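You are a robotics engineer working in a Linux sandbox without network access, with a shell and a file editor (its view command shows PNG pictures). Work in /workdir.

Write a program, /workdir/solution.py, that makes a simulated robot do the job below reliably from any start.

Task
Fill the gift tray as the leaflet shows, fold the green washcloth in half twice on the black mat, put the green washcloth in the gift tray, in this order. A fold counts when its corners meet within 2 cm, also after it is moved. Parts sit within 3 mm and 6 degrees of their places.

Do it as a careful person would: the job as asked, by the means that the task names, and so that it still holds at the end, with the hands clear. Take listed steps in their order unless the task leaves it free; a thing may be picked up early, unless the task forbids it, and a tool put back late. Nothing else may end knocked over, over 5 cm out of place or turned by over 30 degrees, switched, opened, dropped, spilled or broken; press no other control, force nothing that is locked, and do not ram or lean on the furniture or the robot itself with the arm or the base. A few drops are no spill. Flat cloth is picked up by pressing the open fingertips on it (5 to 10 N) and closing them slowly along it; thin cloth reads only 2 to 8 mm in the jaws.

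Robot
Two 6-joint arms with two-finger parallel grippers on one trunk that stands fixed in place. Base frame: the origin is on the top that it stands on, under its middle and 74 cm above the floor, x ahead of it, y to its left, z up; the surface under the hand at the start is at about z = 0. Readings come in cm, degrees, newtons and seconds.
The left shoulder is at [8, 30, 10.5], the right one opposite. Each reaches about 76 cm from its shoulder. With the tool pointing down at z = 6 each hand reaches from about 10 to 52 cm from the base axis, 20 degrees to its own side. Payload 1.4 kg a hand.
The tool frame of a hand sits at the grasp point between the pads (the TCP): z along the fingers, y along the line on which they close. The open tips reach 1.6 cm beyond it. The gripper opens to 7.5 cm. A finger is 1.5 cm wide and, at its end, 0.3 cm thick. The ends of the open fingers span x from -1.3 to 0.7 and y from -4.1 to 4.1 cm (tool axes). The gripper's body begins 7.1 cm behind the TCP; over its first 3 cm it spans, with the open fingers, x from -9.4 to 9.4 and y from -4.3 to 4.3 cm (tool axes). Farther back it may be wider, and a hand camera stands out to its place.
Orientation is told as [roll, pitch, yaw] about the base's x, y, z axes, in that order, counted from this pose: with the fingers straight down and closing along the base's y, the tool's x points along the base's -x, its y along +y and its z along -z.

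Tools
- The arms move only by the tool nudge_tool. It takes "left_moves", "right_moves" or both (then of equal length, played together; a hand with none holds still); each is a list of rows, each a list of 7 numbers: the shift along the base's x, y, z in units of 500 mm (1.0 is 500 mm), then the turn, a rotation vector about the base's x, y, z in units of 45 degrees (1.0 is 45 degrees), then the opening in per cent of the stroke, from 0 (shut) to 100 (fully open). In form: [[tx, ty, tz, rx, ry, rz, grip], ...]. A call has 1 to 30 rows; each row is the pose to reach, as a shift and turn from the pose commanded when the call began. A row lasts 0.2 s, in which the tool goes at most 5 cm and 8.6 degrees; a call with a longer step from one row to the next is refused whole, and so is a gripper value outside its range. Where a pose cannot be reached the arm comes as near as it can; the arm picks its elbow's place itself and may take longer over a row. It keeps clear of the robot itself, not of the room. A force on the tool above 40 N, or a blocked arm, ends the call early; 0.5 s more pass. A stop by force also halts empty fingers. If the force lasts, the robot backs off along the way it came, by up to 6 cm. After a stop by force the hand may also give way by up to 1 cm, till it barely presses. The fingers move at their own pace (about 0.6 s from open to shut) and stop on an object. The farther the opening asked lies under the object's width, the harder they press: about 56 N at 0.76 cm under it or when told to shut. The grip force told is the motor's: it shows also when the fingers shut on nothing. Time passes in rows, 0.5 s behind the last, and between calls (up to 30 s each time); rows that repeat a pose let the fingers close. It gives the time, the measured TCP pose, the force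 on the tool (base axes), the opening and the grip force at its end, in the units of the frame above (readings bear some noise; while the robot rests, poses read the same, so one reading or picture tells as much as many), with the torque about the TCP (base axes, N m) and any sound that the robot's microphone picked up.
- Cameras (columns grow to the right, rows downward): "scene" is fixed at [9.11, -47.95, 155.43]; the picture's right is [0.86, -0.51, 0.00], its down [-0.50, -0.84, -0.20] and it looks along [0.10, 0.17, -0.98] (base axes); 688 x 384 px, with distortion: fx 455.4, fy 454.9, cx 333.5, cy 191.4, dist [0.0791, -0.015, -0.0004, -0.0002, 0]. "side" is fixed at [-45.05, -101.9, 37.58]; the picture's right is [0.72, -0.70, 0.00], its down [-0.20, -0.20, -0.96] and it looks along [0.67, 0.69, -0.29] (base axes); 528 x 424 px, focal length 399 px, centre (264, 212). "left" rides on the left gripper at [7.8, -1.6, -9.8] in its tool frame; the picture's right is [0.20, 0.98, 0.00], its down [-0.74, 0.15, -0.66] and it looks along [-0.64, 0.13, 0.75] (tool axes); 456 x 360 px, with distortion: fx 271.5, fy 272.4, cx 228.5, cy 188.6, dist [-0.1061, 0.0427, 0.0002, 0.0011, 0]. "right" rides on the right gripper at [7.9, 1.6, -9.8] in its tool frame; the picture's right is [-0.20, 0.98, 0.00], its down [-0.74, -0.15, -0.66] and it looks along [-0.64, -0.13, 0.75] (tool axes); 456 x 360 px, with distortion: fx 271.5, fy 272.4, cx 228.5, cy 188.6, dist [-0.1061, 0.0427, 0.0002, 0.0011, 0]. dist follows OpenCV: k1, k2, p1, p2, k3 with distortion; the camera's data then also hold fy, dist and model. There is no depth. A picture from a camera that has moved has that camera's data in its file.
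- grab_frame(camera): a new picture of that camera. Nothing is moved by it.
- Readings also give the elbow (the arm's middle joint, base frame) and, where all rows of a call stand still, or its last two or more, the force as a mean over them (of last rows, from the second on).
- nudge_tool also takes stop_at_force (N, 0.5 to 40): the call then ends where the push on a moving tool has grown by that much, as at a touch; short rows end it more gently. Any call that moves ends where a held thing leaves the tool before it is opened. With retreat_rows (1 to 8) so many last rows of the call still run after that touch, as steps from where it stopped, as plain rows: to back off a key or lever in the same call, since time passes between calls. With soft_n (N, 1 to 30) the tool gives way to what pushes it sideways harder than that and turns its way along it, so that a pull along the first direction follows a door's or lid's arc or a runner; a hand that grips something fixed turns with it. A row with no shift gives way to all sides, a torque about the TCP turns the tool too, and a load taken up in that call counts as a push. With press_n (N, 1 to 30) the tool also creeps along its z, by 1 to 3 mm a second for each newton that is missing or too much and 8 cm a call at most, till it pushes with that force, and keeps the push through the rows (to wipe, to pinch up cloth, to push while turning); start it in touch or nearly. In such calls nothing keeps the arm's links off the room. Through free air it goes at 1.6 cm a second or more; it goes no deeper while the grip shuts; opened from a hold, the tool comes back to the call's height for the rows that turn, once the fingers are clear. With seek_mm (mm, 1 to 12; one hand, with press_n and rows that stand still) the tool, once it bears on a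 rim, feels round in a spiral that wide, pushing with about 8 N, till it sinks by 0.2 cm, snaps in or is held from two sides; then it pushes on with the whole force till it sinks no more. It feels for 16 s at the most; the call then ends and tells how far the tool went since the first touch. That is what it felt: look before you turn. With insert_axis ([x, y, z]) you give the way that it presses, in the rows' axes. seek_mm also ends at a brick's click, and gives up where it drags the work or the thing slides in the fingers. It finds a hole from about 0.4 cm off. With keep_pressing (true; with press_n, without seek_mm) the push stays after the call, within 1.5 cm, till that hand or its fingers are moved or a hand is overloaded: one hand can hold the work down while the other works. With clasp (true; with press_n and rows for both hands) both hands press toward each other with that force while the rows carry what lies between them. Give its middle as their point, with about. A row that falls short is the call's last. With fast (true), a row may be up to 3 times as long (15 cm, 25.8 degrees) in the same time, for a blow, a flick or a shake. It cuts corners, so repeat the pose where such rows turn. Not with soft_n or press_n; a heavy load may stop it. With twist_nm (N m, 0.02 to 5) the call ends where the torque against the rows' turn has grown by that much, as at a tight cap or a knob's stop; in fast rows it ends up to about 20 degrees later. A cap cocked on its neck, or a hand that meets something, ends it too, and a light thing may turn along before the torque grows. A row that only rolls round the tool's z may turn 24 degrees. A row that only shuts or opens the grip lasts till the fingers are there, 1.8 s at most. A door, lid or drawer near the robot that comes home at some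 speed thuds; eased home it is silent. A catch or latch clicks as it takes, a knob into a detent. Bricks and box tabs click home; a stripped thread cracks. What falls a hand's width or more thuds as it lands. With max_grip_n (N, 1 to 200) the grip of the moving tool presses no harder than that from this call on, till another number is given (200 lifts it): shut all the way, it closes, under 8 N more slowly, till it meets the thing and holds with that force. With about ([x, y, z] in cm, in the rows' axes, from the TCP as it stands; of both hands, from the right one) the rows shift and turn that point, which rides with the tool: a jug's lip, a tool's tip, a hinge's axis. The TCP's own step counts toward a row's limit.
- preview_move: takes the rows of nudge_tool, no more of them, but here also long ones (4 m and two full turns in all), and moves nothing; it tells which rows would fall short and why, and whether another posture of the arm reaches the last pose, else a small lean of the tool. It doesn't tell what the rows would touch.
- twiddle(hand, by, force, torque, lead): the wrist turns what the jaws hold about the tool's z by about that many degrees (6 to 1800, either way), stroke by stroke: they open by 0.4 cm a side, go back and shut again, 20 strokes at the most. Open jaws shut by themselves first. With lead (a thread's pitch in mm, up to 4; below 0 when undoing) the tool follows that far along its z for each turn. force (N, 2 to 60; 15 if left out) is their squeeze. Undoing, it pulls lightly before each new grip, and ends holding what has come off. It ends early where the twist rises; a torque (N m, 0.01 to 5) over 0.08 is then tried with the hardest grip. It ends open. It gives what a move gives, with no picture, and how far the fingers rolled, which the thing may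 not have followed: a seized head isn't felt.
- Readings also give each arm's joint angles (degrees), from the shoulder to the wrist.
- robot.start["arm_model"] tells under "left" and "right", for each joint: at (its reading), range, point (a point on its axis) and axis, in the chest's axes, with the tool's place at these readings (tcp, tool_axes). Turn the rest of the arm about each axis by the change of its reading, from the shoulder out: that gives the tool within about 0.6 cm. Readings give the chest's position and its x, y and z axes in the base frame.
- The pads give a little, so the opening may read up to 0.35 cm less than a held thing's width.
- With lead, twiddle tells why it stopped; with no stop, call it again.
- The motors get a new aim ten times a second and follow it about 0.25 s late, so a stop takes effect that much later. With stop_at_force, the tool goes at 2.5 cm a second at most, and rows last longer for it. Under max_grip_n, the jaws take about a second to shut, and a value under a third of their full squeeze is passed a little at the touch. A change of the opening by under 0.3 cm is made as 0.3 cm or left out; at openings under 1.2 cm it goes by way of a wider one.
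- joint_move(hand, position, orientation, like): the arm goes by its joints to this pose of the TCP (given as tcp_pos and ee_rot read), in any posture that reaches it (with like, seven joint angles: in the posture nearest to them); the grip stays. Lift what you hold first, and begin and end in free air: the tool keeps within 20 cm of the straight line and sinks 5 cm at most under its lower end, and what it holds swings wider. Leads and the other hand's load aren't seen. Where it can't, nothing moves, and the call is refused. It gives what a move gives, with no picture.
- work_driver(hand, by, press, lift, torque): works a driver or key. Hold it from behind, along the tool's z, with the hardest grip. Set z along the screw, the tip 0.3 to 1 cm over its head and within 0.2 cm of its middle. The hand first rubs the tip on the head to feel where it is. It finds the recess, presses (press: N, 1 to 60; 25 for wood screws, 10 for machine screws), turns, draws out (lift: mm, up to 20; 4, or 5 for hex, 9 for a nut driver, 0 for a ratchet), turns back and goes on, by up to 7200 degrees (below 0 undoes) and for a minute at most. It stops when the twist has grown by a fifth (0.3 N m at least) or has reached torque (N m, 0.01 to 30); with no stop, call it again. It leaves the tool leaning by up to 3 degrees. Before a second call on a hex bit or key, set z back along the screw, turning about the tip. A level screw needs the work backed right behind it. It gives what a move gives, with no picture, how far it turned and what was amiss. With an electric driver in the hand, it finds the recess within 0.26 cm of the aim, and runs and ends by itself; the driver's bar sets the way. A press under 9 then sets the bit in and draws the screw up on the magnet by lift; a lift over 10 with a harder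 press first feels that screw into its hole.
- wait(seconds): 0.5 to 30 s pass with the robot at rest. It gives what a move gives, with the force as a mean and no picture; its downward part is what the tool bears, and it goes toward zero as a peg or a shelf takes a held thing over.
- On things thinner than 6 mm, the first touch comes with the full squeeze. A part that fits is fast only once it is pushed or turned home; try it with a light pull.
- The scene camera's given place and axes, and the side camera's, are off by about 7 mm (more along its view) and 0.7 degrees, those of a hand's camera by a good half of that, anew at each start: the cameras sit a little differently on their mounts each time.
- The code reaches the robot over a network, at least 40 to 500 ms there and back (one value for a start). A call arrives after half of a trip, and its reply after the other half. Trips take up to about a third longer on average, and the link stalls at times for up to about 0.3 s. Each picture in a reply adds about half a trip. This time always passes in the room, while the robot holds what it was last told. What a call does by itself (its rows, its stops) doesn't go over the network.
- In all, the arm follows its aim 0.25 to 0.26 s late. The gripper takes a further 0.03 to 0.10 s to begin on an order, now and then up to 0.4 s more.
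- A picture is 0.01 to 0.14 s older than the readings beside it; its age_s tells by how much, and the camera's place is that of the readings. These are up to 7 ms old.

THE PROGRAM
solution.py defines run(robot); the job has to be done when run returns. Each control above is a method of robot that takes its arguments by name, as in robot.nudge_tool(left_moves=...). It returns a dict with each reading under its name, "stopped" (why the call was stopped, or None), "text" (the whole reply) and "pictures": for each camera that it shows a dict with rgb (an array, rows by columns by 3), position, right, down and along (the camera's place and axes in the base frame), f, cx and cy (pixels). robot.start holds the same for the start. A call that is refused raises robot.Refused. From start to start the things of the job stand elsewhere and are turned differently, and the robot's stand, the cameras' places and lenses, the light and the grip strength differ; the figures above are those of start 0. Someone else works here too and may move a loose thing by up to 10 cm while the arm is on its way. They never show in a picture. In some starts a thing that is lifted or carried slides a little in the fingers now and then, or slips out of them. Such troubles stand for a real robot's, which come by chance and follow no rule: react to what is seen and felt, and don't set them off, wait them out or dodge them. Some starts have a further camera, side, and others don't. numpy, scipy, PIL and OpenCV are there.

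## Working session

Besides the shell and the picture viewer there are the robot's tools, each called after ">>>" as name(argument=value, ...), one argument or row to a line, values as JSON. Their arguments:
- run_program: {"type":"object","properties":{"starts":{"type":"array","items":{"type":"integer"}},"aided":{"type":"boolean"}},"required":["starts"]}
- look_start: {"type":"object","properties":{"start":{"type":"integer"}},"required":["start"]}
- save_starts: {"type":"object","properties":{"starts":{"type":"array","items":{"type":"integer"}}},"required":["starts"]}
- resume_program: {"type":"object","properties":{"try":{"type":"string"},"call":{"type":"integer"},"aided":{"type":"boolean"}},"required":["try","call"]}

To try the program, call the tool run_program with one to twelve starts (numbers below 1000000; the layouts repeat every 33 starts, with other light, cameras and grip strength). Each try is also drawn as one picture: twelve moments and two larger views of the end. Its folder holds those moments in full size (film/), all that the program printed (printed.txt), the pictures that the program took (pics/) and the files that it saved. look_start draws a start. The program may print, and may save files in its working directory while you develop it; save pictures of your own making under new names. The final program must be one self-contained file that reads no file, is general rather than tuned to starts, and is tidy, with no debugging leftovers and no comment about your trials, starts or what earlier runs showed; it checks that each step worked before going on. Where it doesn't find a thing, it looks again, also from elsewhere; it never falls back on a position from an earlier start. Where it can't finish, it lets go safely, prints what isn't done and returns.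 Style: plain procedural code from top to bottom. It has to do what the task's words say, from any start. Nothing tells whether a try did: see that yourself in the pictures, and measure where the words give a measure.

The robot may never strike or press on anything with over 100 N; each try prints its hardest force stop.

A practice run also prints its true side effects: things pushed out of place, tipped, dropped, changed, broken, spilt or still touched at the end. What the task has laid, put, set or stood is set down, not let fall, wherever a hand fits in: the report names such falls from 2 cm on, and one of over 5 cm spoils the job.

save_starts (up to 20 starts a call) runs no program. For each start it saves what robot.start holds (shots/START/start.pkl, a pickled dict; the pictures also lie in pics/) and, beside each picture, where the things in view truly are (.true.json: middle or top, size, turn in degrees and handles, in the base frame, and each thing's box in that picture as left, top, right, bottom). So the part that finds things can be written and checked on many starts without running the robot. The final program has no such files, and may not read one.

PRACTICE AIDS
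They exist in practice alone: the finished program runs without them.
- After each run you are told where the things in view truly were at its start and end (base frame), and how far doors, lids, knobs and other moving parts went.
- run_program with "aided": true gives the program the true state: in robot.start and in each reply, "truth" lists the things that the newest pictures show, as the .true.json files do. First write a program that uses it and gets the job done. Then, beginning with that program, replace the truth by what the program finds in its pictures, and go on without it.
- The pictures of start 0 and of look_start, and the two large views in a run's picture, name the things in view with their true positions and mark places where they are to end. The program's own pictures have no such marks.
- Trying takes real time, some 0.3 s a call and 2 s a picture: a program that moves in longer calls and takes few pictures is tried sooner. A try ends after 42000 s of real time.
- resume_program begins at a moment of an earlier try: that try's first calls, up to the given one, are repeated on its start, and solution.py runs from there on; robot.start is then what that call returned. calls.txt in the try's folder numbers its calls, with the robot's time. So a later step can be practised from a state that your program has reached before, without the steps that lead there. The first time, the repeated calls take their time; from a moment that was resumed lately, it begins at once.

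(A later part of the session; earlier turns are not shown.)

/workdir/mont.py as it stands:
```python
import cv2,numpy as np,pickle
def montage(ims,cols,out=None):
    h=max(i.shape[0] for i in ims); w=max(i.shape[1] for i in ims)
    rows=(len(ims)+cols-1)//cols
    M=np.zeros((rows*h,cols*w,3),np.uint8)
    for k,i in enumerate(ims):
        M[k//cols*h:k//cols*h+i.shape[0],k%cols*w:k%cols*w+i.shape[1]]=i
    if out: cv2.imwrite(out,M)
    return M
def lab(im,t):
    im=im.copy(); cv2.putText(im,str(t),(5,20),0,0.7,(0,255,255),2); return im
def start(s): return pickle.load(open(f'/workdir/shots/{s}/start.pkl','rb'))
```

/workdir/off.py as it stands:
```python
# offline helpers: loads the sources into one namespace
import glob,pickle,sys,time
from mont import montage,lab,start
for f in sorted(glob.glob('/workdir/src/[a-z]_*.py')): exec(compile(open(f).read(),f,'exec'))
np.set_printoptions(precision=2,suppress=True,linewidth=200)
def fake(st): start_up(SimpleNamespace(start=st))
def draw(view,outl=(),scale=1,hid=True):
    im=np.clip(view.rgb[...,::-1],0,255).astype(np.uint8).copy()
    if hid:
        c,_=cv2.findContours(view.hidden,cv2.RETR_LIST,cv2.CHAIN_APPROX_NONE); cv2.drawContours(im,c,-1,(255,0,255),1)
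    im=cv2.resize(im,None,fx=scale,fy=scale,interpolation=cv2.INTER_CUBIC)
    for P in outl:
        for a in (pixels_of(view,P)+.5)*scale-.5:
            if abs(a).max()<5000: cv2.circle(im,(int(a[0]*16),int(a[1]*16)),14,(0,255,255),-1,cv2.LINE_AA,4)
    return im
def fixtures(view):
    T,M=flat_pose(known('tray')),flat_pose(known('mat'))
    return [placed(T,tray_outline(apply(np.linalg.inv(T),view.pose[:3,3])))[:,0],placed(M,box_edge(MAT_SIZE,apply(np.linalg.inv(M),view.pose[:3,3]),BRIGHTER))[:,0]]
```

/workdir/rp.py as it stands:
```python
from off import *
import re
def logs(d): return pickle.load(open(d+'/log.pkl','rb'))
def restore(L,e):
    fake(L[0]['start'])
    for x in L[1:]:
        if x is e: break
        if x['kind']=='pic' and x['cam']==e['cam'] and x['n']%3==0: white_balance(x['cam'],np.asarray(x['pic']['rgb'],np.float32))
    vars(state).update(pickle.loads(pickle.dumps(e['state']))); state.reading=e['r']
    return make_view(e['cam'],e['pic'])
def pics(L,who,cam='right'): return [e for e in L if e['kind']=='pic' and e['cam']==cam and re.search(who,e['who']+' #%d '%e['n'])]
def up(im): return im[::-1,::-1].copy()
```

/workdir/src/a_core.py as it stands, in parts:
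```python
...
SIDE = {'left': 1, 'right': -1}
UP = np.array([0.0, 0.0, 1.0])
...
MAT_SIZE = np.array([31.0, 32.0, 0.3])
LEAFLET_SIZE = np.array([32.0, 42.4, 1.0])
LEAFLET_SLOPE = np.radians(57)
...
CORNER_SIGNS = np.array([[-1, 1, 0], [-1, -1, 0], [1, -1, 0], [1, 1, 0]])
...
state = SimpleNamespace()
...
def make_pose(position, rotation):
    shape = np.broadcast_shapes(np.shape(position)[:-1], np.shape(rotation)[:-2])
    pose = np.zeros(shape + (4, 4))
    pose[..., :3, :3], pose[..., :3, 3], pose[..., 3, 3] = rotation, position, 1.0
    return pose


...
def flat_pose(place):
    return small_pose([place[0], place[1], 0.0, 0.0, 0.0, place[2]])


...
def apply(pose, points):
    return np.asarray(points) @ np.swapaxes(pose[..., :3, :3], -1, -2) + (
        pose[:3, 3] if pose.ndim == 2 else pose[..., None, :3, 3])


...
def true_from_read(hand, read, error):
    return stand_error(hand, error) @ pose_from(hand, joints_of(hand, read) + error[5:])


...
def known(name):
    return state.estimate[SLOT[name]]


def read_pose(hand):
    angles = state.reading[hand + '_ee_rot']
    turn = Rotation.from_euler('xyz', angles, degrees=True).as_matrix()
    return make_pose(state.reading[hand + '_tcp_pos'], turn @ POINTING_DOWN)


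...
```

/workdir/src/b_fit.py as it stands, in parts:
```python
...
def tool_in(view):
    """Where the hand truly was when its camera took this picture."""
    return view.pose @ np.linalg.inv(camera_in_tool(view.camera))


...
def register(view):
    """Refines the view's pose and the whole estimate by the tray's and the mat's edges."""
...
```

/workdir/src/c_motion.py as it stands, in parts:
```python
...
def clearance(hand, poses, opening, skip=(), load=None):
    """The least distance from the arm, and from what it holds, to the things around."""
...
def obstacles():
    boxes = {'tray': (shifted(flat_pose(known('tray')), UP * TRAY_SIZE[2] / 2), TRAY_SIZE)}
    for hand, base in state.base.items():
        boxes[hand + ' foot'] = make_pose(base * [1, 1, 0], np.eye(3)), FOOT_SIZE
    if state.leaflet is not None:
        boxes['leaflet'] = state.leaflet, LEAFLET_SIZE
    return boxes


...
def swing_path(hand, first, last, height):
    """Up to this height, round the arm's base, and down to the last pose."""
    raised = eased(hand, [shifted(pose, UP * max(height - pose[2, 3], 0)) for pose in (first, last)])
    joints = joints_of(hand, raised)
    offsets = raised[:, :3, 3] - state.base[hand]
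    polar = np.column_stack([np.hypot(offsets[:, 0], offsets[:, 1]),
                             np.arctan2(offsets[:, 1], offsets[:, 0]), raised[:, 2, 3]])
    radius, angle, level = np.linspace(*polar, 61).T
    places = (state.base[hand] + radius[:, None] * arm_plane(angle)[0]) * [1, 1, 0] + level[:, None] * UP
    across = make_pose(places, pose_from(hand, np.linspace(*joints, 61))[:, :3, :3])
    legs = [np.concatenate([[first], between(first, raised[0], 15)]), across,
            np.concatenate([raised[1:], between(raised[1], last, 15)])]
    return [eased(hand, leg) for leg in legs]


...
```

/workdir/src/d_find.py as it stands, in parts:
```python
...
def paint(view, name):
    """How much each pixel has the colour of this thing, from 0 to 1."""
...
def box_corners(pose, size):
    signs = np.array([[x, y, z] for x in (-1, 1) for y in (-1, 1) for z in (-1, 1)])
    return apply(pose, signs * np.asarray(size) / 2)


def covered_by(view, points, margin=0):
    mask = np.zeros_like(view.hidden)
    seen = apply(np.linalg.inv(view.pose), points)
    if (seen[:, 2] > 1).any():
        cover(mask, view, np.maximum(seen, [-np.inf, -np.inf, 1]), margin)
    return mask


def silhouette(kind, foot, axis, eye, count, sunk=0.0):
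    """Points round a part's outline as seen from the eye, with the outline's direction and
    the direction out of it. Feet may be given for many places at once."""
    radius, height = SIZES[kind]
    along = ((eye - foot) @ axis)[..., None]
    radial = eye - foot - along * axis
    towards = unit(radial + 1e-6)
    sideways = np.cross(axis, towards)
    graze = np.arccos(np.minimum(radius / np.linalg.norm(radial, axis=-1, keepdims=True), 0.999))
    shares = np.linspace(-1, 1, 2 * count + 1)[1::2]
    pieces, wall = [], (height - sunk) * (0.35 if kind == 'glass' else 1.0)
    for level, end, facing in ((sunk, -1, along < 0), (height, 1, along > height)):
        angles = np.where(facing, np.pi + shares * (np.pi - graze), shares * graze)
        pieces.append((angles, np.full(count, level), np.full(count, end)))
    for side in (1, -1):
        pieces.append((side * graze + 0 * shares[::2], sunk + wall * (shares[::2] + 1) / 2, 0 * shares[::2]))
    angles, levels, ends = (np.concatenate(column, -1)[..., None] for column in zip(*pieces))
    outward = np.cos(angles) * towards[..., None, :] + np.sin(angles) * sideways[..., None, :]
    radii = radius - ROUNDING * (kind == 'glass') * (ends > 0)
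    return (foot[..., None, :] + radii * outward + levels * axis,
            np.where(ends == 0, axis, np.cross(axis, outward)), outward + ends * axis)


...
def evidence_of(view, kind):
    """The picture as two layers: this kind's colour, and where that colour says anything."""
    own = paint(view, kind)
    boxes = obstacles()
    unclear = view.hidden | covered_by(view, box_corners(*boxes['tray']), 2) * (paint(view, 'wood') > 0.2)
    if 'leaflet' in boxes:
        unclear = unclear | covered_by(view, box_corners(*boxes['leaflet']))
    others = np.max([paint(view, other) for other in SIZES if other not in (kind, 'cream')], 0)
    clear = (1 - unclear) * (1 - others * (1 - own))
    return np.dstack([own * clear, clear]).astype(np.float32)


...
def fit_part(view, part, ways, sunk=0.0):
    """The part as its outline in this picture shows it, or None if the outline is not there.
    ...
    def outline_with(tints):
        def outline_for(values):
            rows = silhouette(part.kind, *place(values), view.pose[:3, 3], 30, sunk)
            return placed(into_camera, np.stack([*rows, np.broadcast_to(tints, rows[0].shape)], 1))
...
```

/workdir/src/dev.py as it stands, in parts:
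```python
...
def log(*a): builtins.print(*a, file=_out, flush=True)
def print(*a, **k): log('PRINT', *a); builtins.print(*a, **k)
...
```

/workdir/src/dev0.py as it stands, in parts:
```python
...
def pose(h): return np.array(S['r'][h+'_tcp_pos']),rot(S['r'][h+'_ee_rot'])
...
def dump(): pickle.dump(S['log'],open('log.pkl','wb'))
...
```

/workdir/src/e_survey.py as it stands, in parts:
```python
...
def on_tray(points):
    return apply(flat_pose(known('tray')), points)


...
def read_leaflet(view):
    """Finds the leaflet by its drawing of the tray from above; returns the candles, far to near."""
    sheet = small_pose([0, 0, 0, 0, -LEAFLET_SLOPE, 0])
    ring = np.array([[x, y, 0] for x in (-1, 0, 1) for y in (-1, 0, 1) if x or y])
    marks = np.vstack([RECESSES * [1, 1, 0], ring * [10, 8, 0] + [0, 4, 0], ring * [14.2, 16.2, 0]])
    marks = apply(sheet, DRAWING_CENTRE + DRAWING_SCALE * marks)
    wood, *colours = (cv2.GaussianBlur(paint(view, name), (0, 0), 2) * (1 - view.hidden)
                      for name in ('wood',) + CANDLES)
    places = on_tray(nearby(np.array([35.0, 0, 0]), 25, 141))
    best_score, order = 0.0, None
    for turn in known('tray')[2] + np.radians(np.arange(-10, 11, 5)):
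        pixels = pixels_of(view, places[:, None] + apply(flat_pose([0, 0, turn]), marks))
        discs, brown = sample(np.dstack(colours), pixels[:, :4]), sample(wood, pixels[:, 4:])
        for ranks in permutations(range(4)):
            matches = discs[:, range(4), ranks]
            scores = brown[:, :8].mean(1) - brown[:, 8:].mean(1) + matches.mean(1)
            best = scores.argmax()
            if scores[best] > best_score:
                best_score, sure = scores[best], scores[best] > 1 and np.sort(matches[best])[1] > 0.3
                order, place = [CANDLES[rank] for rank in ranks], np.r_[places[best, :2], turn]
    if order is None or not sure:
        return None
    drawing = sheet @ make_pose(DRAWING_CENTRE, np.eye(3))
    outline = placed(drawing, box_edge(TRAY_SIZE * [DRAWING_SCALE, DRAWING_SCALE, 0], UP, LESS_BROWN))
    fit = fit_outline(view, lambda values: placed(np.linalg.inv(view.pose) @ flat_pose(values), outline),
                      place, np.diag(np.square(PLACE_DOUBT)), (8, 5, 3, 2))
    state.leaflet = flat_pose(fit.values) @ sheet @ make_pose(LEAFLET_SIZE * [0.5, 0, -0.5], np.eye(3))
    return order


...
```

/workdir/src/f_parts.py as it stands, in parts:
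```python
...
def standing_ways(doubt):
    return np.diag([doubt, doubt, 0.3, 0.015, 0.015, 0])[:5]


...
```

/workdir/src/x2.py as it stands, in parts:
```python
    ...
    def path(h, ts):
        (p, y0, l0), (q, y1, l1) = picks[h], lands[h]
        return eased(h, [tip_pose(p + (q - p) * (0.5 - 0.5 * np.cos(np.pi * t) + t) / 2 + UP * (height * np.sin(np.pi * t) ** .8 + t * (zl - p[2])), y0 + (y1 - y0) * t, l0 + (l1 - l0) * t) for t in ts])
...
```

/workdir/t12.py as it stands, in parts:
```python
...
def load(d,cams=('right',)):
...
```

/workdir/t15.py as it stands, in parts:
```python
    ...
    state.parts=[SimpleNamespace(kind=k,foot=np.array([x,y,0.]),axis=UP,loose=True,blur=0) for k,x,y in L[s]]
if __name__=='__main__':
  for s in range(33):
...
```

```bash
cd /workdir && grep -v -E '^ +held|^bring' runs/014_start13/out.txt | head -90 | cut -c1-170 | grep -v 'pic right see_held'
```

```text
VARIANT f2 2 tr 2
#1 t=3.9 12r 7s  | r [25.59, -3.25, 12.82] [0.0, -4.6, 35.5] F[-4.4, -6.3, -3.5] g7.52  
#2 pic right look_from<study_tray<fill_tray
#3 t=7.5 8r 8s  | r [25.5, -8.91, 14.39] [0.4, -16.4, -5.1] F[5.6, 4.2, 4.5] g7.52  
#4 pic right look_from<study_tray<fill_tray
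#5 t=10.6 8r 6s  | r [29.0, -5.44, 12.25] [-0.7, -7.2, -46.4] F[-1.4, -0.1, 0.4] g7.52  
#6 pic right look_from<study_tray<fill_tray
#7 t=13.6 10r 6s  | r [34.88, -24.38, 13.17] [1.0, -0.7, 9.6] F[6.0, 3.0, 1.5] g7.52  
#8 pic right look_from<search<fill_tray
#9 t=16.1 7r 4s  | r [29.97, -40.23, 12.85] [0.5, -0.1, -24.3] F[3.8, -0.9, 1.3] g7.52  
#10 pic right look_from<search<fill_tray
#11 t=17.8 4r 3s  | r [34.67, -36.71, 13.04] [0.6, -1.0, -13.7] F[-2.1, -0.2, 0.1] g7.52  
#12 pic right look_from<search<fill_tray
#13 t=23.3 23r 9s  | r [-5.87, -44.82, 13.44] [-0.2, 7.9, -131.0] F[-0.7, -1.4, -0.4] g7.52  
#14 pic right look_from<search<fill_tray
#15 t=26.9 13r 7s  | r [15.98, -46.4, 13.05] [-0.4, 8.9, -59.6] F[0.1, -1.5, 0.4] g7.52  
#16 pic right look_from<search<fill_tray
#17 t=28.8 5r 3s  | r [21.67, -40.63, 13.23] [0.1, 8.9, -35.0] F[1.6, -1.4, 1.0] g7.52  
#18 pic right look_from<search<fill_tray
#19 t=30.8 5r 4s  | r [24.33, -33.37, 13.1] [0.5, 8.9, -11.3] F[0.7, -0.9, 0.1] g7.52  
#20 pic right look_from<search<fill_tray
#21 t=32.9 5r 3s  | r [24.12, -25.78, 13.23] [0.8, 9.0, 12.9] F[-4.4, -1.7, -3.8] g7.52  
#22 pic right look_from<search<fill_tray
#23 t=35.0 5r 4s  | r [20.74, -18.88, 13.39] [1.3, 8.4, 36.7] F[2.4, 2.5, 3.1] g7.52  
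#24 pic right look_from<search<fill_tray
#25 t=39.2 8r 7s  | r [30.89, -31.17, 7.76] [0.5, -3.9, -3.3] F[0.3, 1.0, 2.2] g6.48  
#26 pic right close_in<take<seat
close_in glass [ 31.88 -31.     0.  ] [-0.11  0.35  0.1 ] 0.98
#27 t=41.4 5r 4s  | r [31.2, -31.13, 3.27] [0.7, -3.8, -3.4] F[0.9, 0.7, 2.8] g6.48  
#28 t=45.0 3r 8s {'max_grip_n': 30} | r [31.1, -31.04, 3.12] [0.7, -3.5, -3.6] F[0.2, -0.1, 0.4] g0.0  
#29 t=46.4 2r 2s  | r [31.11, -31.0, 3.12] [0.7, -3.5, -3.6] F[0.0, 0.3, -1.0] g6.56  
#30 t=47.6 3r 2s  | r [30.8, -30.95, 7.32] [0.7, -3.2, -3.6] F[-1.3, -0.2, -1.8] g6.56  
took glass False
#31 t=52.5 16r 11s  | r [11.4, -14.09, 8.25] [1.4, -5.3, 90.5] F[3.3, 5.8, 2.9] g6.56  
#32 pic right close_in<take<seat
close_in glass [ 11.5 -13.    0. ] [ 0.22 -0.45  0.06] 0.89
#33 t=55.4 5r 6s  | r [11.38, -14.08, 3.77] [1.7, -4.8, 90.9] F[0.6, 2.0, 2.4] g6.56  
#34 t=57.4 3r 6s {'max_grip_n': 30} | r [11.25, -14.14, 3.64] [1.8, -4.8, 91.1] F[1.4, -1.0, -0.4] g4.92  
took glass True
#36 t=60.4 19r 9s  | r [13.07, -12.87, 8.05] [2.2, -4.3, 81.9] F[-2.2, -4.5, -2.7] g1.96 stopped in row 5 (right hand): the held thing left the tool; the commanded pose i
#37 t=67.0 25r 16s  | r [54.33, -22.73, 7.5] [0.9, -11.7, 7.6] F[-4.0, -0.5, -0.9] g6.48  
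#38 pic right close_in<take<seat
close_in glass [ 55.75 -22.     0.  ] [-0.36  0.02  0.15] 0.77
#39 t=69.1 6r 4s  | r [55.08, -22.42, 3.38] [1.0, -12.1, 7.6] F[0.7, -1.0, 1.3] g6.48  
#40 t=69.9 1r 2s  | r [54.86, -22.4, 2.78] [1.0, -11.2, 7.6] F[-12.8, -1.3, -1.9] g6.48  
#41 t=70.7 1r 2s  | r [54.86, -22.43, 2.83] [1.0, -11.3, 7.9] F[1.2, -0.7, 0.0] g6.48  
#42 t=71.6 1r 2s  | r [54.8, -22.43, 3.04] [0.9, -11.1, 7.9] F[-16.5, -3.0, -3.3] g6.48  
#43 t=73.4 3r 4s {'max_grip_n': 30} | r [54.77, -22.46, 3.11] [0.9, -11.2, 7.8] F[-4.6, -0.5, -0.4] g4.88  
took glass True
#45 t=77.4 15r 13s  | r [37.8, -12.3, 8.04] [0.5, -8.5, -1.2] F[1.5, 0.9, 0.8] g4.88  
#47 t=78.8 2r 4s  | r [37.73, -12.35, 6.51] [0.6, -8.5, -1.3] F[2.1, 0.9, 0.3] g4.88  
#49 t=79.9 1r 4s  | r [37.81, -12.41, 6.36] [1.0, -8.9, -1.8] F[8.6, 4.6, 1.5] g4.88  
#51 t=82.8 10r 11s {'press_n': 5, 'insert_axis': [0, 0, -1]} | r [37.84, -12.26, 4.82] [1.4, -9.8, -1.8] F[2.5, 1.2, 4.9] g4.88  
lowered glass depth 1.47 left -0.06
#52 t=84.9 2r 6s  | r [37.83, -12.31, 4.86] [1.4, -9.8, -1.8] F[-0.7, 0.7, 0.2] g6.48  
#53 t=86.3 4r 3s  | r [36.85, -12.38, 8.25] [1.2, -9.3, -1.7] F[-0.3, -1.1, -2.5] g6.48  
#54 pic right set_down<seat<fill_tray
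placed glass (array([-0.3 , -0.04,  0.31]), array([0.47, 0.38]), 0.81)
#55 t=91.1 17r 9s  | r [27.83, -20.92, 8.09] [1.3, -5.1, 72.6] F[-0.1, 0.4, 0.7] g6.48  
#56 pic right close_in<take<seat
close_in glass [ 28.25 -20.12   0.  ] [-0.43 -0.18  0.09] 0.93
#57 t=93.7 7r 5s  | r [27.36, -20.91, 3.36] [1.9, -4.7, 72.1] F[1.8, 1.0, 0.9] g6.48  
#58 t=95.5 3r 6s {'max_grip_n': 30} | r [27.26, -20.77, 3.31] [2.1, -4.9, 71.9] F[0.6, 0.3, 0.9] g4.88  
took glass True
#60 t=100.4 19r 16s  | r [31.78, -12.35, 8.06] [1.0, -3.0, -1.0] F[-0.3, 0.8, 0.3] g4.88  
#62 t=101.8 2r 4s  | r [31.59, -12.33, 6.65] [0.6, -3.4, -1.4] F[1.0, -0.4, 1.5] g4.88  
#64 t=104.8 11r 9s {'press_n': 5, 'insert_axis': [0, 0, -1]} | r [31.63, -12.29, 4.96] [0.9, -3.8, -1.5] F[1.4, 0.6, 6.3] g4.88  
lowered glass depth 1.70 left 0.02
#65 t=106.9 2r 6s  | r [31.61, -12.34, 5.02] [0.8, -3.7, -1.5] F[0.2, -0.9, -0.4] g6.48  
#66 t=108.4 4r 4s  | r [31.09, -12.48, 8.33] [0.2, -3.1, -1.4] F[-0.2, -0.1, -5.0] g6.48  
#67 pic right set_down<seat<fill_tray
placed glass (array([-0.2 , -0.01,  0.22]), array([0.39, 0.3 ]), 0.63)
#68 t=110.6 6r 4s  | r [35.17, -24.28, 13.33] [0.7, -1.3, 9.3] F[-2.1, -1.3, -1.2] g7.48  
#69 pic right look_from<search<seat
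#70 t=113.9 8r 6s  | r [37.12, -37.31, 7.87] [0.7, -3.9, 6.4] F[0.1, 0.9, 0.8] g6.48  
#71 pic right close_in<take<seat
took glass False
#72 t=116.4 7r 5s  | r [33.81, -36.31, 12.44] [0.7, 0.1, -13.4] F[0.0, 0.3, -2.5] g7.48  
#73 pic right look_from<search<seat
#74 t=119.3 7r 6s  | r [37.26, -37.3, 8.12] [0.6, -4.3, 5.8] F[-0.3, -0.5, 2.0] g6.48  
#75 pic right close_in<take<seat
took glass False
```

```bash
cd /workdir && cat > mv.py <<'E'
# mv.py dirs: when did other things move
import sys,pickle,numpy as np
for d in sys.argv[1:]:
    L=pickle.load(open(d+'/log.pkl','rb')); last={}; o=[]
    for e in L:
        T=e['start'].get('truth') if e['kind']=='start' else e.get('truth'); n=e.get('n',0)
        names=[t['name'] for t in T or []]
        for t in T or []:
            if names.count(t['name'])>1 or 'votive' in t['name'] or 'cloth' in t['name'] or 'centre' not in t: continue
            p=np.array(t['centre']); q=last.get(t['name'])
            if q is not None and np.linalg.norm(p-q[0])>.15: o.append('%s #%d-%d %s'%(t['name'],q[1],n,(p-q[0]).round(1).tolist()))
            last[t['name']]=p,n
    print(d[9:],'; '.join(o))
E
python3 mv.py runs/014_*; python3 - <<'E'
from rp import *
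L=logs('runs/014_start13'); ims=[]
for e in pics(L,'#(26|69|71|75) '): ims.append(up(draw(restore(L,e),hid=False)))
L=logs('runs/014_start24')
montage(ims,4,'v/a.png')
E
```

```text
start10 
start11 
start13 leaflet #35-46 [-0.8, 1.9, 0.0]
start14 
start15 
start16 
start17 waxed wick #8-22 [0.0, -4.8, 0.0]; waxed wick #25-27 [0.0, 4.8, 0.0]
start18 leaflet #8-24 [0.2, 0.0, 0.0]
start19 leaflet #32-38 [0.0, 0.2, 0.0]
start20 
start24 jar lid #32-45 [-13.3, -1.3, 0.0]; candle jar #32-45 [-13.3, -1.3, 0.0]; jar lid #45-181 [3.0, -2.0, 0.0]; copper tray #32-181 [-5.8, -2.3, 0.0]; candle jar #45-184 [3.0, -2.0, 0.0]
start3 waxed wick #53-55 [0.0, -14.4, 0.0]; waxed wick #55-109 [0.0, 14.4, 0.0]
```

View /workdir/v/a.png

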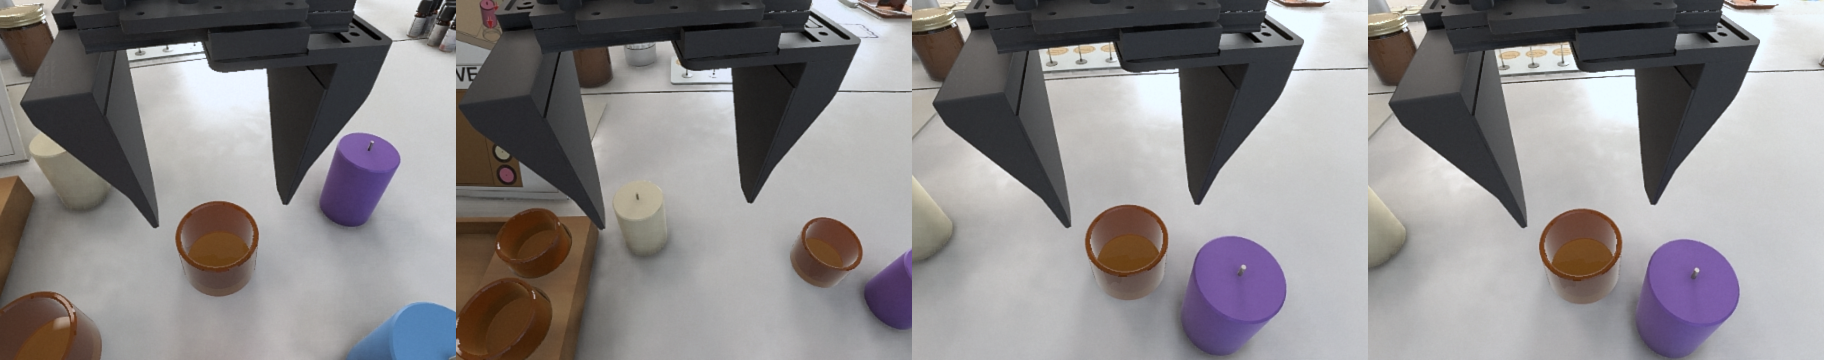

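```bash
cd /workdir && cat > t30.py <<'E'
from rp import *
import off
L=logs('runs/014_start13'); ims=[]
print([t for t in L[0]['start']['truth'] if t['name']=='leaflet'])
fo=fit_outline
def spy(*a,**k):
    f=fo(*a,**k); print('  fit',f.count,round(f.share,2),f.values if len(f.values)<7 else ''); spy.last=(a,f); return f
off.fit_outline=spy
for e in pics(L,'#(71|75) '):
    v=restore(L,e); register(v); p=min(state.parts,key=lambda p:np.linalg.norm(p.foot-[37.5,-37,0])); print(p)
    s=fit_part(v,p,standing_ways(.5+p.blur)); a,f=spy.last
    ims.append(up(draw(v,[apply(v.pose,a[1](f.values)[:,0])],2,False))[350:,250:700]); ims.append(up(draw(v,[silhouette('glass',p.foot,UP,v.pose[:3,3],30)[0]],2,False))[350:,250:700])
montage(ims,4,'v/a.png')
print(state.leaflet[:3,3],np.degrees(np.arctan2(state.leaflet[1,0],state.leaflet[0,0])))
E
python3 t30.py; sed -n '/^#32 /,/^#46 /p' runs/014_start24/out.txt | grep -v -E '^ +held|see_held'| cut -c1-150
```

```text
[{'name': 'leaflet', 'centre': [56.3, 6.6, 13.3], 'size': [42.0, 19.3, 26.5], 'yaw': -91.0, 'tilt': 0, 'foot_top_z': [0.0, 26.5]}]
  fit 0 0.0 
namespace(kind='glass', foot=array([ 38., -37.,   0.]), axis=array([0., 0., 1.]), blur=np.float64(0.6136731794874862), loose=True)
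  fit 34 0.38 [ 0.53  0.34 -2.94  0.01 -0.17]
  fit 0 0.0 
namespace(kind='glass', foot=array([ 38.25, -36.88,   0.  ]), axis=array([0., 0., 1.]), blur=np.float64(0.5954301875891728), loose=True)
  fit 38 0.42 [ 0.34  0.34 -2.96  0.05 -0.17]
[57.38  7.26 13.15] -1.1116305611463602
took glass True
#33 t=51.2 17r 12s  | r [37.72, -12.48, 7.89] [1.8, -2.8, -1.0] F[0.9, -1.0, 0.2] g4.84  
bring glass miss [-0.2   0.01  1.11] axis [ 0.4  -0.91] reg 1.00 83
#35 t=52.7 2r 4s  | r [37.98, -12.51, 6.8] [1.0, -3.3, -0.9] F[2.4, 1.0, 0.6] g4.84  
bring glass miss [ 0.09 -0.09  0.01] axis [ 0.33 -0.19] reg 0.99 79
#37 t=53.9 1r 4s  | r [37.94, -12.38, 6.7] [0.4, -3.6, -1.2] F[10.2, 3.1, 0.5] g4.84  
bring glass miss [-0.04 -0.01 -0.16] axis [0.41 0.39] reg 0.96 68
#39 t=57.0 10r 11s {'press_n': 5, 'insert_axis': [0, 0, -1]} | r [37.88, -12.36, 5.22] [0.5, -3.9, -1.2] F[3.6, 2.2, 4.7] g4.84  
lowered glass depth 1.54 left 0.06
#40 t=58.6 2r 6s  | r [37.84, -12.41, 5.26] [0.5, -3.7, -1.2] F[-1.1, -1.5, -0.2] g6.45  
#41 t=59.9 3r 3s  | r [37.42, -12.56, 8.45] [0.3, -3.3, -1.2] F[-2.5, -1.8, -2.1] g6.45  
#42 pic right set_down<seat<fill_tray
placed glass (array([-0.11,  0.01,  0.12]), array([0.23, 0.08]), 0.77)
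#43 t=68.2 30r 25s  | r [2.81, -54.62, 9.88] [-0.3, -4.5, -98.7] F[0.8, -5.1, 2.8] g6.45  
#44 t=69.2 2r 5s  | r [2.56, -54.38, 9.04] [-1.2, -4.3, -98.7] F[-0.4, -2.7, 5.5] g6.45  
#45 pic right close_in<take<seat
took glass False
#46 t=75.8 23r 22s  | r [41.7, -22.85, 7.02] [1.5, -3.9, 19.9] F[-1.7, 0.2, -0.9] g6.45  
```

View /workdir/v/a.png

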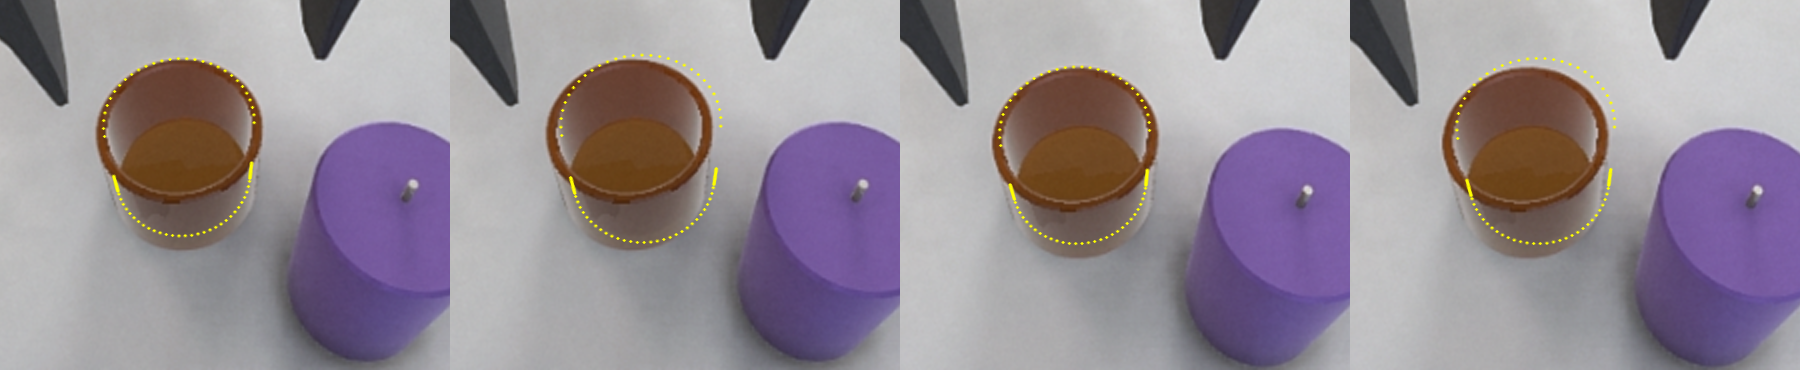

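```bash
cd /workdir && python3 - <<'E'
p='src/c_motion.py'; s=open(p).read()
s=s.replace("""        boxes['leaflet'] = state.leaflet, LEAFLET_SIZE
""","""        boxes['leaflet'] = state.leaflet @ make_pose(LEAFLET_SIZE * [0.5, 0, -0.5], np.eye(3)), LEAFLET_SIZE
""")
open(p,'w').write(s)
p='src/a_core.py'; s=open(p).read()
s=s.replace("LEAFLET_SIZE = np.array([32.0, 42.4, 1.0])","LEAFLET_SIZE = np.array([32.0, 43.0, 15.0])")
open(p,'w').write(s)
p='src/e_survey.py'; s=open(p).read()
s=s.replace(" @ sheet @ make_pose(LEAFLET_SIZE * [0.5, 0, -0.5], np.eye(3))"," @ sheet")
open(p,'w').write(s)
p='src/d_find.py'; s=open(p).read()
s=s.replace("""    boxes = obstacles()
    unclear = view.hidden | covered_by(view, box_corners(*boxes['tray']), 2) * (paint(view, 'wood') > 0.2)
    if 'leaflet' in boxes:
        unclear = unclear | covered_by(view, box_corners(*boxes['leaflet']))
""","""    unclear = view.hidden | covered_by(view, box_corners(*obstacles()['tray']), 2) * (paint(view, 'wood') > 0.2)
    if state.leaflet is not None:
        unclear = unclear | covered_by(view, apply(state.leaflet, (CORNER_SIGNS + [1, 0, 0]) * LEAFLET_SIZE / 2))
""")
open(p,'w').write(s)
E
cat > t34.py <<'E'
from rp import *
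import off,glob
for d in sorted(glob.glob('runs/014_*')):
    L=logs(d); fake(L[0]['start']); prev=state.reading; o=[]; lf=None
    for e in L[1:]:
        if e['kind']=='pic':
            vars(state).update(pickle.loads(pickle.dumps(e['state'])))
            if state.leaflet is not None: state.leaflet=state.leaflet@make_pose([-16,0,.5],np.eye(3)); lf=apply(np.linalg.inv(flat_pose(known('tray'))),state.leaflet[:3,3])
            continue
        for h in SIDE:
            if h+'_moves' in e['args'] and state.leaflet is not None:
                state.reading=prev; R=np.array(e['args'][h+'_moves']); q=read_pose(h)
                P=true_from_read(h,make_pose(q[:3,3]+R[:,:3]*50,Rotation.from_rotvec(R[:,3:6]*45,degrees=True).as_matrix()@q[:3,:3]),known(h))
                ps=state.parts; state.parts=[]; c=clearance(h,P,R[-1,6]*.075,('tray','left foot','right foot')); l=state.leaflet; state.leaflet=None; c0=clearance(h,P,R[-1,6]*.075,('tray','left foot','right foot')); state.leaflet=l; state.parts=ps
                if c.min()<1 and c.min()<c0[c.argmin()]: o.append('#%d%s %.1f %s'%(e['n'],h[0],c.min(),P[c.argmin(),:3,3].round().astype(int).tolist()))
        prev=e['r']
    print(d[9:],lf[:2],*o)
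E
python3 t34.py | cut -c1-400
```

```text
start10 [19.73  7.08]
start11 [19.66  6.68]
start13 [18.81  9.49]
start14 [19.97  7.1 ]
start15 [19.64  7.28]
start16 [19.6   7.08]
start17 [19.55  7.38]
start18 [18.5   7.58]
start19 [19.38  6.91]
start20 [19.08  6.21]
start24 [20.13  6.76] #138r 0.8 [51, -20, 5]
start3 [20.14  6.81]
```

```bash
cd /workdir && ls runs/014_start13/film | head -20; python3 - <<'E'
from rp import *
ims=[]
for s,pat in((13,'#(38|44|46) '),(20,'XX')):
    L=logs('runs/014_start%d'%s)
    for e in pics(L,pat):
        v=restore(L,e); state.leaflet=state.leaflet@make_pose([-16,0,.5],np.eye(3)); C=box_corners(*obstacles()['leaflet'])
        ims.append(up(draw(v,[np.linspace(a,b,60) for a in C for b in C if min(abs(np.linalg.norm(a-b)-LEAFLET_SIZE))<.01],hid=False)))
    print([(e['n'],t['centre'],t['yaw']) for e in L if e['kind']=='pic' for t in e['truth'] or [] if t['name']=='leaflet'][::4 if s==20 else 100])
f=sorted(glob.glob('runs/014_start13/film/*'))
ims.append(cv2.resize(cv2.imread(f[3]),(456,360)))
montage(ims,4,'v/a.png')
E
```

```text
00_0s.png
01_23s.png
02_41s.png
03_67s.png
04_85s.png
05_107s.png
06_130s.png
07_156s.png
08_189s.png
09_238s.png
10_280s.png
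11_297s.png
[(2, [56.3, 6.6, 13.3], -91.0)]
[(2, [56.2, -26.3, 13.3], -92.0), (24, [56.2, -26.3, 13.3], -92.0), (34, [56.2, -26.3, 13.3], -92.0), (51, [56.2, -26.3, 13.3], -92.0), (68, [56.2, -26.3, 13.3], -92.0), (84, [56.2, -26.3, 13.3], -92.0), (102, [56.2, -26.3, 13.3], -92.0), (113, [56.2, -26.3, 13.3], -92.0), (129, [56.2, -26.3, 13.3], -92.0), (144, [56.2, -26.3, 13.3], -92.0), (161, [56.2, -26.3, 13.3], -92.0), (171, [56.2, -26.3, 13.3], -92.0), (182, [56.2, -26.3, 13.3], -92.0), (195, [56.2, -26.3, 13.3], -92.0), (212, [56.2, -26.3, 13.3], -92.0), (226, [56.2, -26.3, 13.3], -92.0), (235, [56.2, -26.3, 13.3], -92.0), (246, [56.2, -26.3, 13.3], -92.0)]
```

View /workdir/v/a.png

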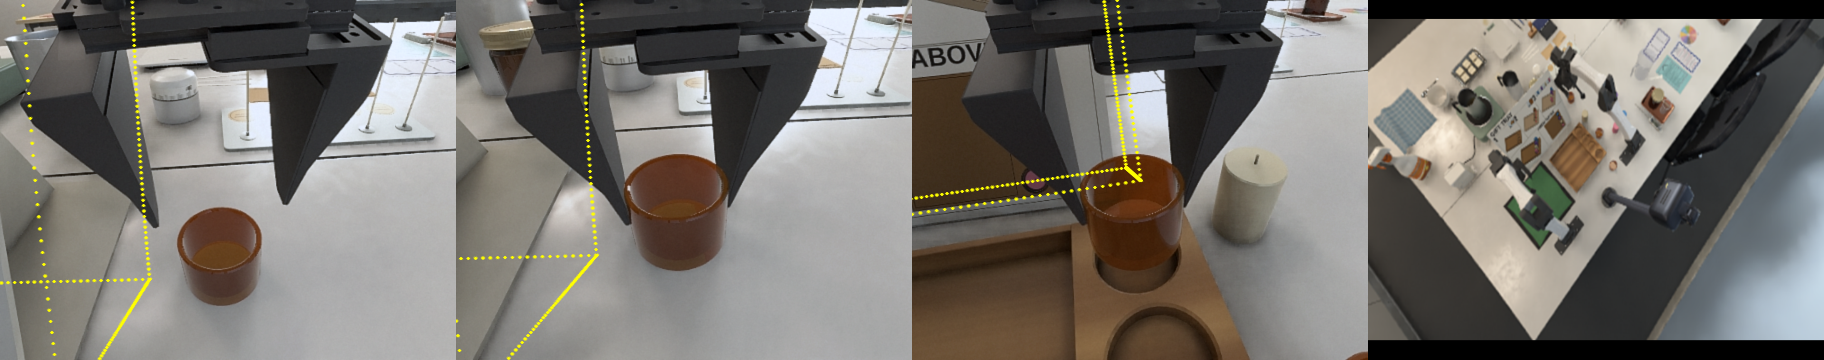

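```bash
cd /workdir && cat > t30.py <<'E'
from rp import *
L=logs('runs/014_start13'); restore(L,pics(L,'#44 ')[0]); state.leaflet=state.leaflet@make_pose([-16,0,.5],np.eye(3)); print(state.leaflet[:3,3],known('tray'))
M={e['n']:e for e in L if e['kind']=='move'}; state.parts=[]
for n,m in((37,36),(45,43)):
    state.reading=M[m]['r']; h='right'; R=np.array(M[n]['args'][h+'_moves']); q=read_pose(h)
    P=true_from_read(h,make_pose(q[:3,3]+R[:,:3]*50,Rotation.from_rotvec(R[:,3:6]*45,degrees=True).as_matrix()@q[:3,:3]),known(h))
    print(np.c_[P[:,:3,3],clearance(h,P,6.5,('tray',))].round(1).T[:,-15:])
E
python3 t30.py
```

```text
[48.25  7.44  0.  ] [29.11 -1.67 -0.  ]
[[ 32.9  36.   38.3  41.3  43.6  46.5  48.7  50.8  52.8  54.8  54.8  54.8  54.8  54.8  54.8]
 [ -8.7  -9.5 -10.2 -11.5 -12.7 -14.6 -16.2 -18.  -20.  -22.2 -22.2 -22.2 -22.2 -22.2 -22.2]
 [ 15.1  15.1  15.1  15.1  15.1  15.1  15.1  15.1  15.1  15.1  15.1  12.6  10.1   7.6   7.6]
 [ 12.9  13.7  12.3   9.9   8.2   6.3   5.6   4.9   3.3   2.3   2.3   1.4   1.3   1.3   1.3]]
[[ 55.2  55.2  55.2  55.2  53.1  50.9  48.6  46.   43.4  40.7  38.1  38.1  38.1  38.1  38.1]
 [-22.1 -22.1 -22.1 -22.1 -20.1 -18.4 -16.8 -15.2 -13.9 -12.8 -12.  -12.  -12.  -12.  -12. ]
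 [  6.4   9.4  12.4  12.4  12.4  12.4  12.4  12.4  12.4  12.4  12.4  12.4  10.4   8.    8. ]
 [  1.2   1.2   1.3   1.3   0.9   2.2   3.8   5.6   7.5   9.4  11.4  11.4  10.3   9.    9. ]]
```

```bash
cd /workdir && python3 - <<'E'
p='src/c_motion.py'; s=open(p).read()
s=s.replace("state.leaflet @ make_pose(LEAFLET_SIZE * [0.5, 0, -0.5], np.eye(3))","state.leaflet @ make_pose(LEAFLET_SIZE * [0.5, 0, -0.45], np.eye(3))")
s=s.replace("""    radius, angle, level = np.linspace(*polar, 61).T
""","""    radius, angle, level = np.linspace(*polar, 61).T
    radius = radius.min() + (radius - radius.min()) ** 3 / max(np.ptp(radius), 0.01) ** 2
""").replace('"""Up to this height, round the arm\'s base, and down to the last pose."""','"""Up to this height, round the arm\'s base with the arm drawn in, and down to the last pose."""')
open(p,'w').write(s)
p='src/a_core.py'; s=open(p).read()
s=s.replace("LEAFLET_SIZE = np.array([32.0, 43.0, 15.0])","LEAFLET_SIZE = np.array([32.0, 44.0, 16.0])")
open(p,'w').write(s)
E
cat > t35.py <<'E'
# standing-part fits from perturbed guesses; caches registered views
from rp import *
import off,os
if not os.path.exists('c35.pkl'):
    C=[]
    for d in sorted(glob.glob('runs/014_*')):
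        L=logs(d)
        for e in pics(L,'close_in|look_from<search'):
            if e['n']>100 and d.endswith('13'): continue
            v=restore(L,e); register(v); v.fit=None; state.leaflet=state.leaflet@make_pose([-16,0,.5],np.eye(3))
            T=[(t['name'].split()[0].replace('votive','glass'),on_tray(np.r_[t['centre'][:2],0]-[28.8,-32+30*(int(d[14:]) in(13,19,24)),0])) for t in e['truth'] if 'votive' in t['name'] and t['centre'][2]<(2,3.5)['candle' in t['name']]]
            v.rgb=v.rgb.astype(np.float16); v.hsv=None
            C.append((d[14:],e['n'],e['who'][:5],v,T,pickle.dumps({k:x for k,x in vars(state).items() if k not in('robot','reading','greys')})))
    pickle.dump(C,open('c35.pkl','wb'))
def cases(who):
    for s,n,w,v,T,st in pickle.load(open('c35.pkl','rb')):
        if w!=who: continue
        vars(state).update(pickle.loads(st)); v.rgb=v.rgb.astype(np.float32); v.hsv=cv2.cvtColor(cv2.GaussianBlur(v.rgb,(0,0),0.7)/255,cv2.COLOR_RGB2HSV)
        yield s,n,v,T
if __name__=='__main__':
    rng=np.random.default_rng(0); R={}; t0=time.time()
    for s,n,v,T in cases('close'):
        g=apply(tool_in(v),[0,0,8]); p=min(state.parts,key=lambda p:np.linalg.norm(p.foot-g)); o=[]
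        if not T or min(np.linalg.norm(p.foot-f) for k,f in T)>2.5: print('no part',s,n,p.kind,fit_part(v,p,standing_ways(.5+p.blur)) is not None); continue
        for k in range(3):
            q=SimpleNamespace(**vars(p)); q.foot=p.foot+rng.normal(size=3)*[.5,.5,0]*(k>0); f=fit_part(v,q,standing_ways(.5+p.blur)); o.append(np.r_[f.foot,f.share] if f else [np.nan]*4)
        o=np.array(o); R.setdefault(p.kind,[]).append(o)
        if np.isnan(o).any() or np.ptp(o[:,:3],0).max()>.25 or abs(o[:,2]).max()>.6: print(s,n,p.kind,o[:,3],o[:,2],np.ptp(o[:,:2],0))
    for k,o in R.items(): o=np.array(o); print(k,len(o),'share',np.nanpercentile(o[...,3],[0,10,50]),'z',np.nanmean(o[...,2]).round(2),np.nanstd(o[...,2]).round(2))
    print(time.time()-t0)
E
python3 t35.py
```

```text
10 114 purple [0.78 0.79 0.7 ] [0.62 0.64 0.33] [0.36 0.13]
no part 10 131 purple True
no part 11 90 glass True
13 71 glass [nan nan nan] [nan nan nan] [nan nan]
13 75 glass [ nan 0.74  nan] [ nan 0.12  nan] [nan nan]
13 79 glass [ nan 0.73  nan] [nan 0.1 nan] [nan nan]
13 83 glass [ nan 0.76  nan] [nan 0.1 nan] [nan nan]
13 87 glass [ nan  nan 0.78] [ nan  nan 0.09] [nan nan]
13 91 glass [ nan  nan 0.73] [ nan  nan 0.12] [nan nan]
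13 95 glass [nan nan nan] [nan nan nan] [nan nan]
13 99 glass [nan nan nan] [nan nan nan] [nan nan]
no part 14 142 cream True
no part 16 68 glass True
no part 16 97 glass True
no part 17 88 glass True
no part 17 169 pink True
no part 18 87 glass True
no part 20 40 glass False
20 57 glass [nan nan nan] [nan nan nan] [nan nan]
no part 20 108 blue True
no part 24 45 glass False
no part 24 97 glass True
no part 24 153 purple True
no part 3 85 glass True
glass 57 share [0.67 0.76 0.91] z 0.16 0.12
blue 12 share [0.99 1.   1.  ] z -0.02 0.12
purple 11 share [0.7 1.  1. ] z 0.03 0.21
cream 11 share [0.87 0.89 0.94] z 0.02 0.1
pink 11 share [0.99 1.   1.  ] z 0.06 0.07
29.963292837142944
```

```bash
cd /workdir && python3 - <<'E'
p='src/d_find.py'; s=open(p).read()
s=s.replace("def silhouette(kind, foot, axis, eye, count, sunk=0.0):","def silhouette(kind, foot, axis, eye, count, sunk=0.0, whole_rim=False):")
s=s.replace("""    for side in (1, -1):
        pieces.append((side * graze""","""    if whole_rim:
        pieces.append((shares * graze, np.full(count, height), np.full(count, 1e-3)))
    for side in (1, -1):
        pieces.append((side * graze""")
s=s.replace("view.pose[:3, 3], 30, sunk)","view.pose[:3, 3], 30, sunk, part.kind == 'glass')")
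open(p,'w').write(s)
E
python3 t35.py | grep -v True; cat > t30.py <<'E'
from t35 import *
ims=[]; fo=fit_outline
def spy(*a,**k):
    f=fo(*a,**k); spy.last=(a,f); return f
off.fit_outline=spy
for s,n,v,T in cases('close'):
    if (s,n) in (('13',71),('20',57),('20',40),('24',45),('10',114)) or n<32 and len(ims)<3:
        g=apply(tool_in(v),[0,0,8]); p=min(state.parts,key=lambda p:np.linalg.norm(p.foot-g)); fit_part(v,p,standing_ways(.5+p.blur)); a,f=spy.last
        ims.append(lab(up(draw(v,[apply(v.pose,a[1](f.values)[:,0])],2,False))[320:,230:680].copy(),'%s %d %.2f'%(s,n,f.share)))
montage(ims,4,'v/a.png')
E
python3 t30.py
```

```text
10 114 purple [0.78 0.79 0.7 ] [0.62 0.64 0.33] [0.36 0.13]
no part 20 40 glass False
no part 24 45 glass False
glass 57 share [0.68 0.78 0.93] z 0.18 0.11
blue 12 share [0.99 1.   1.  ] z -0.02 0.12
purple 11 share [0.7 1.  1. ] z 0.03 0.21
cream 11 share [0.87 0.89 0.94] z 0.02 0.1
pink 11 share [0.99 1.   1.  ] z 0.06 0.07
30.981676816940308
```

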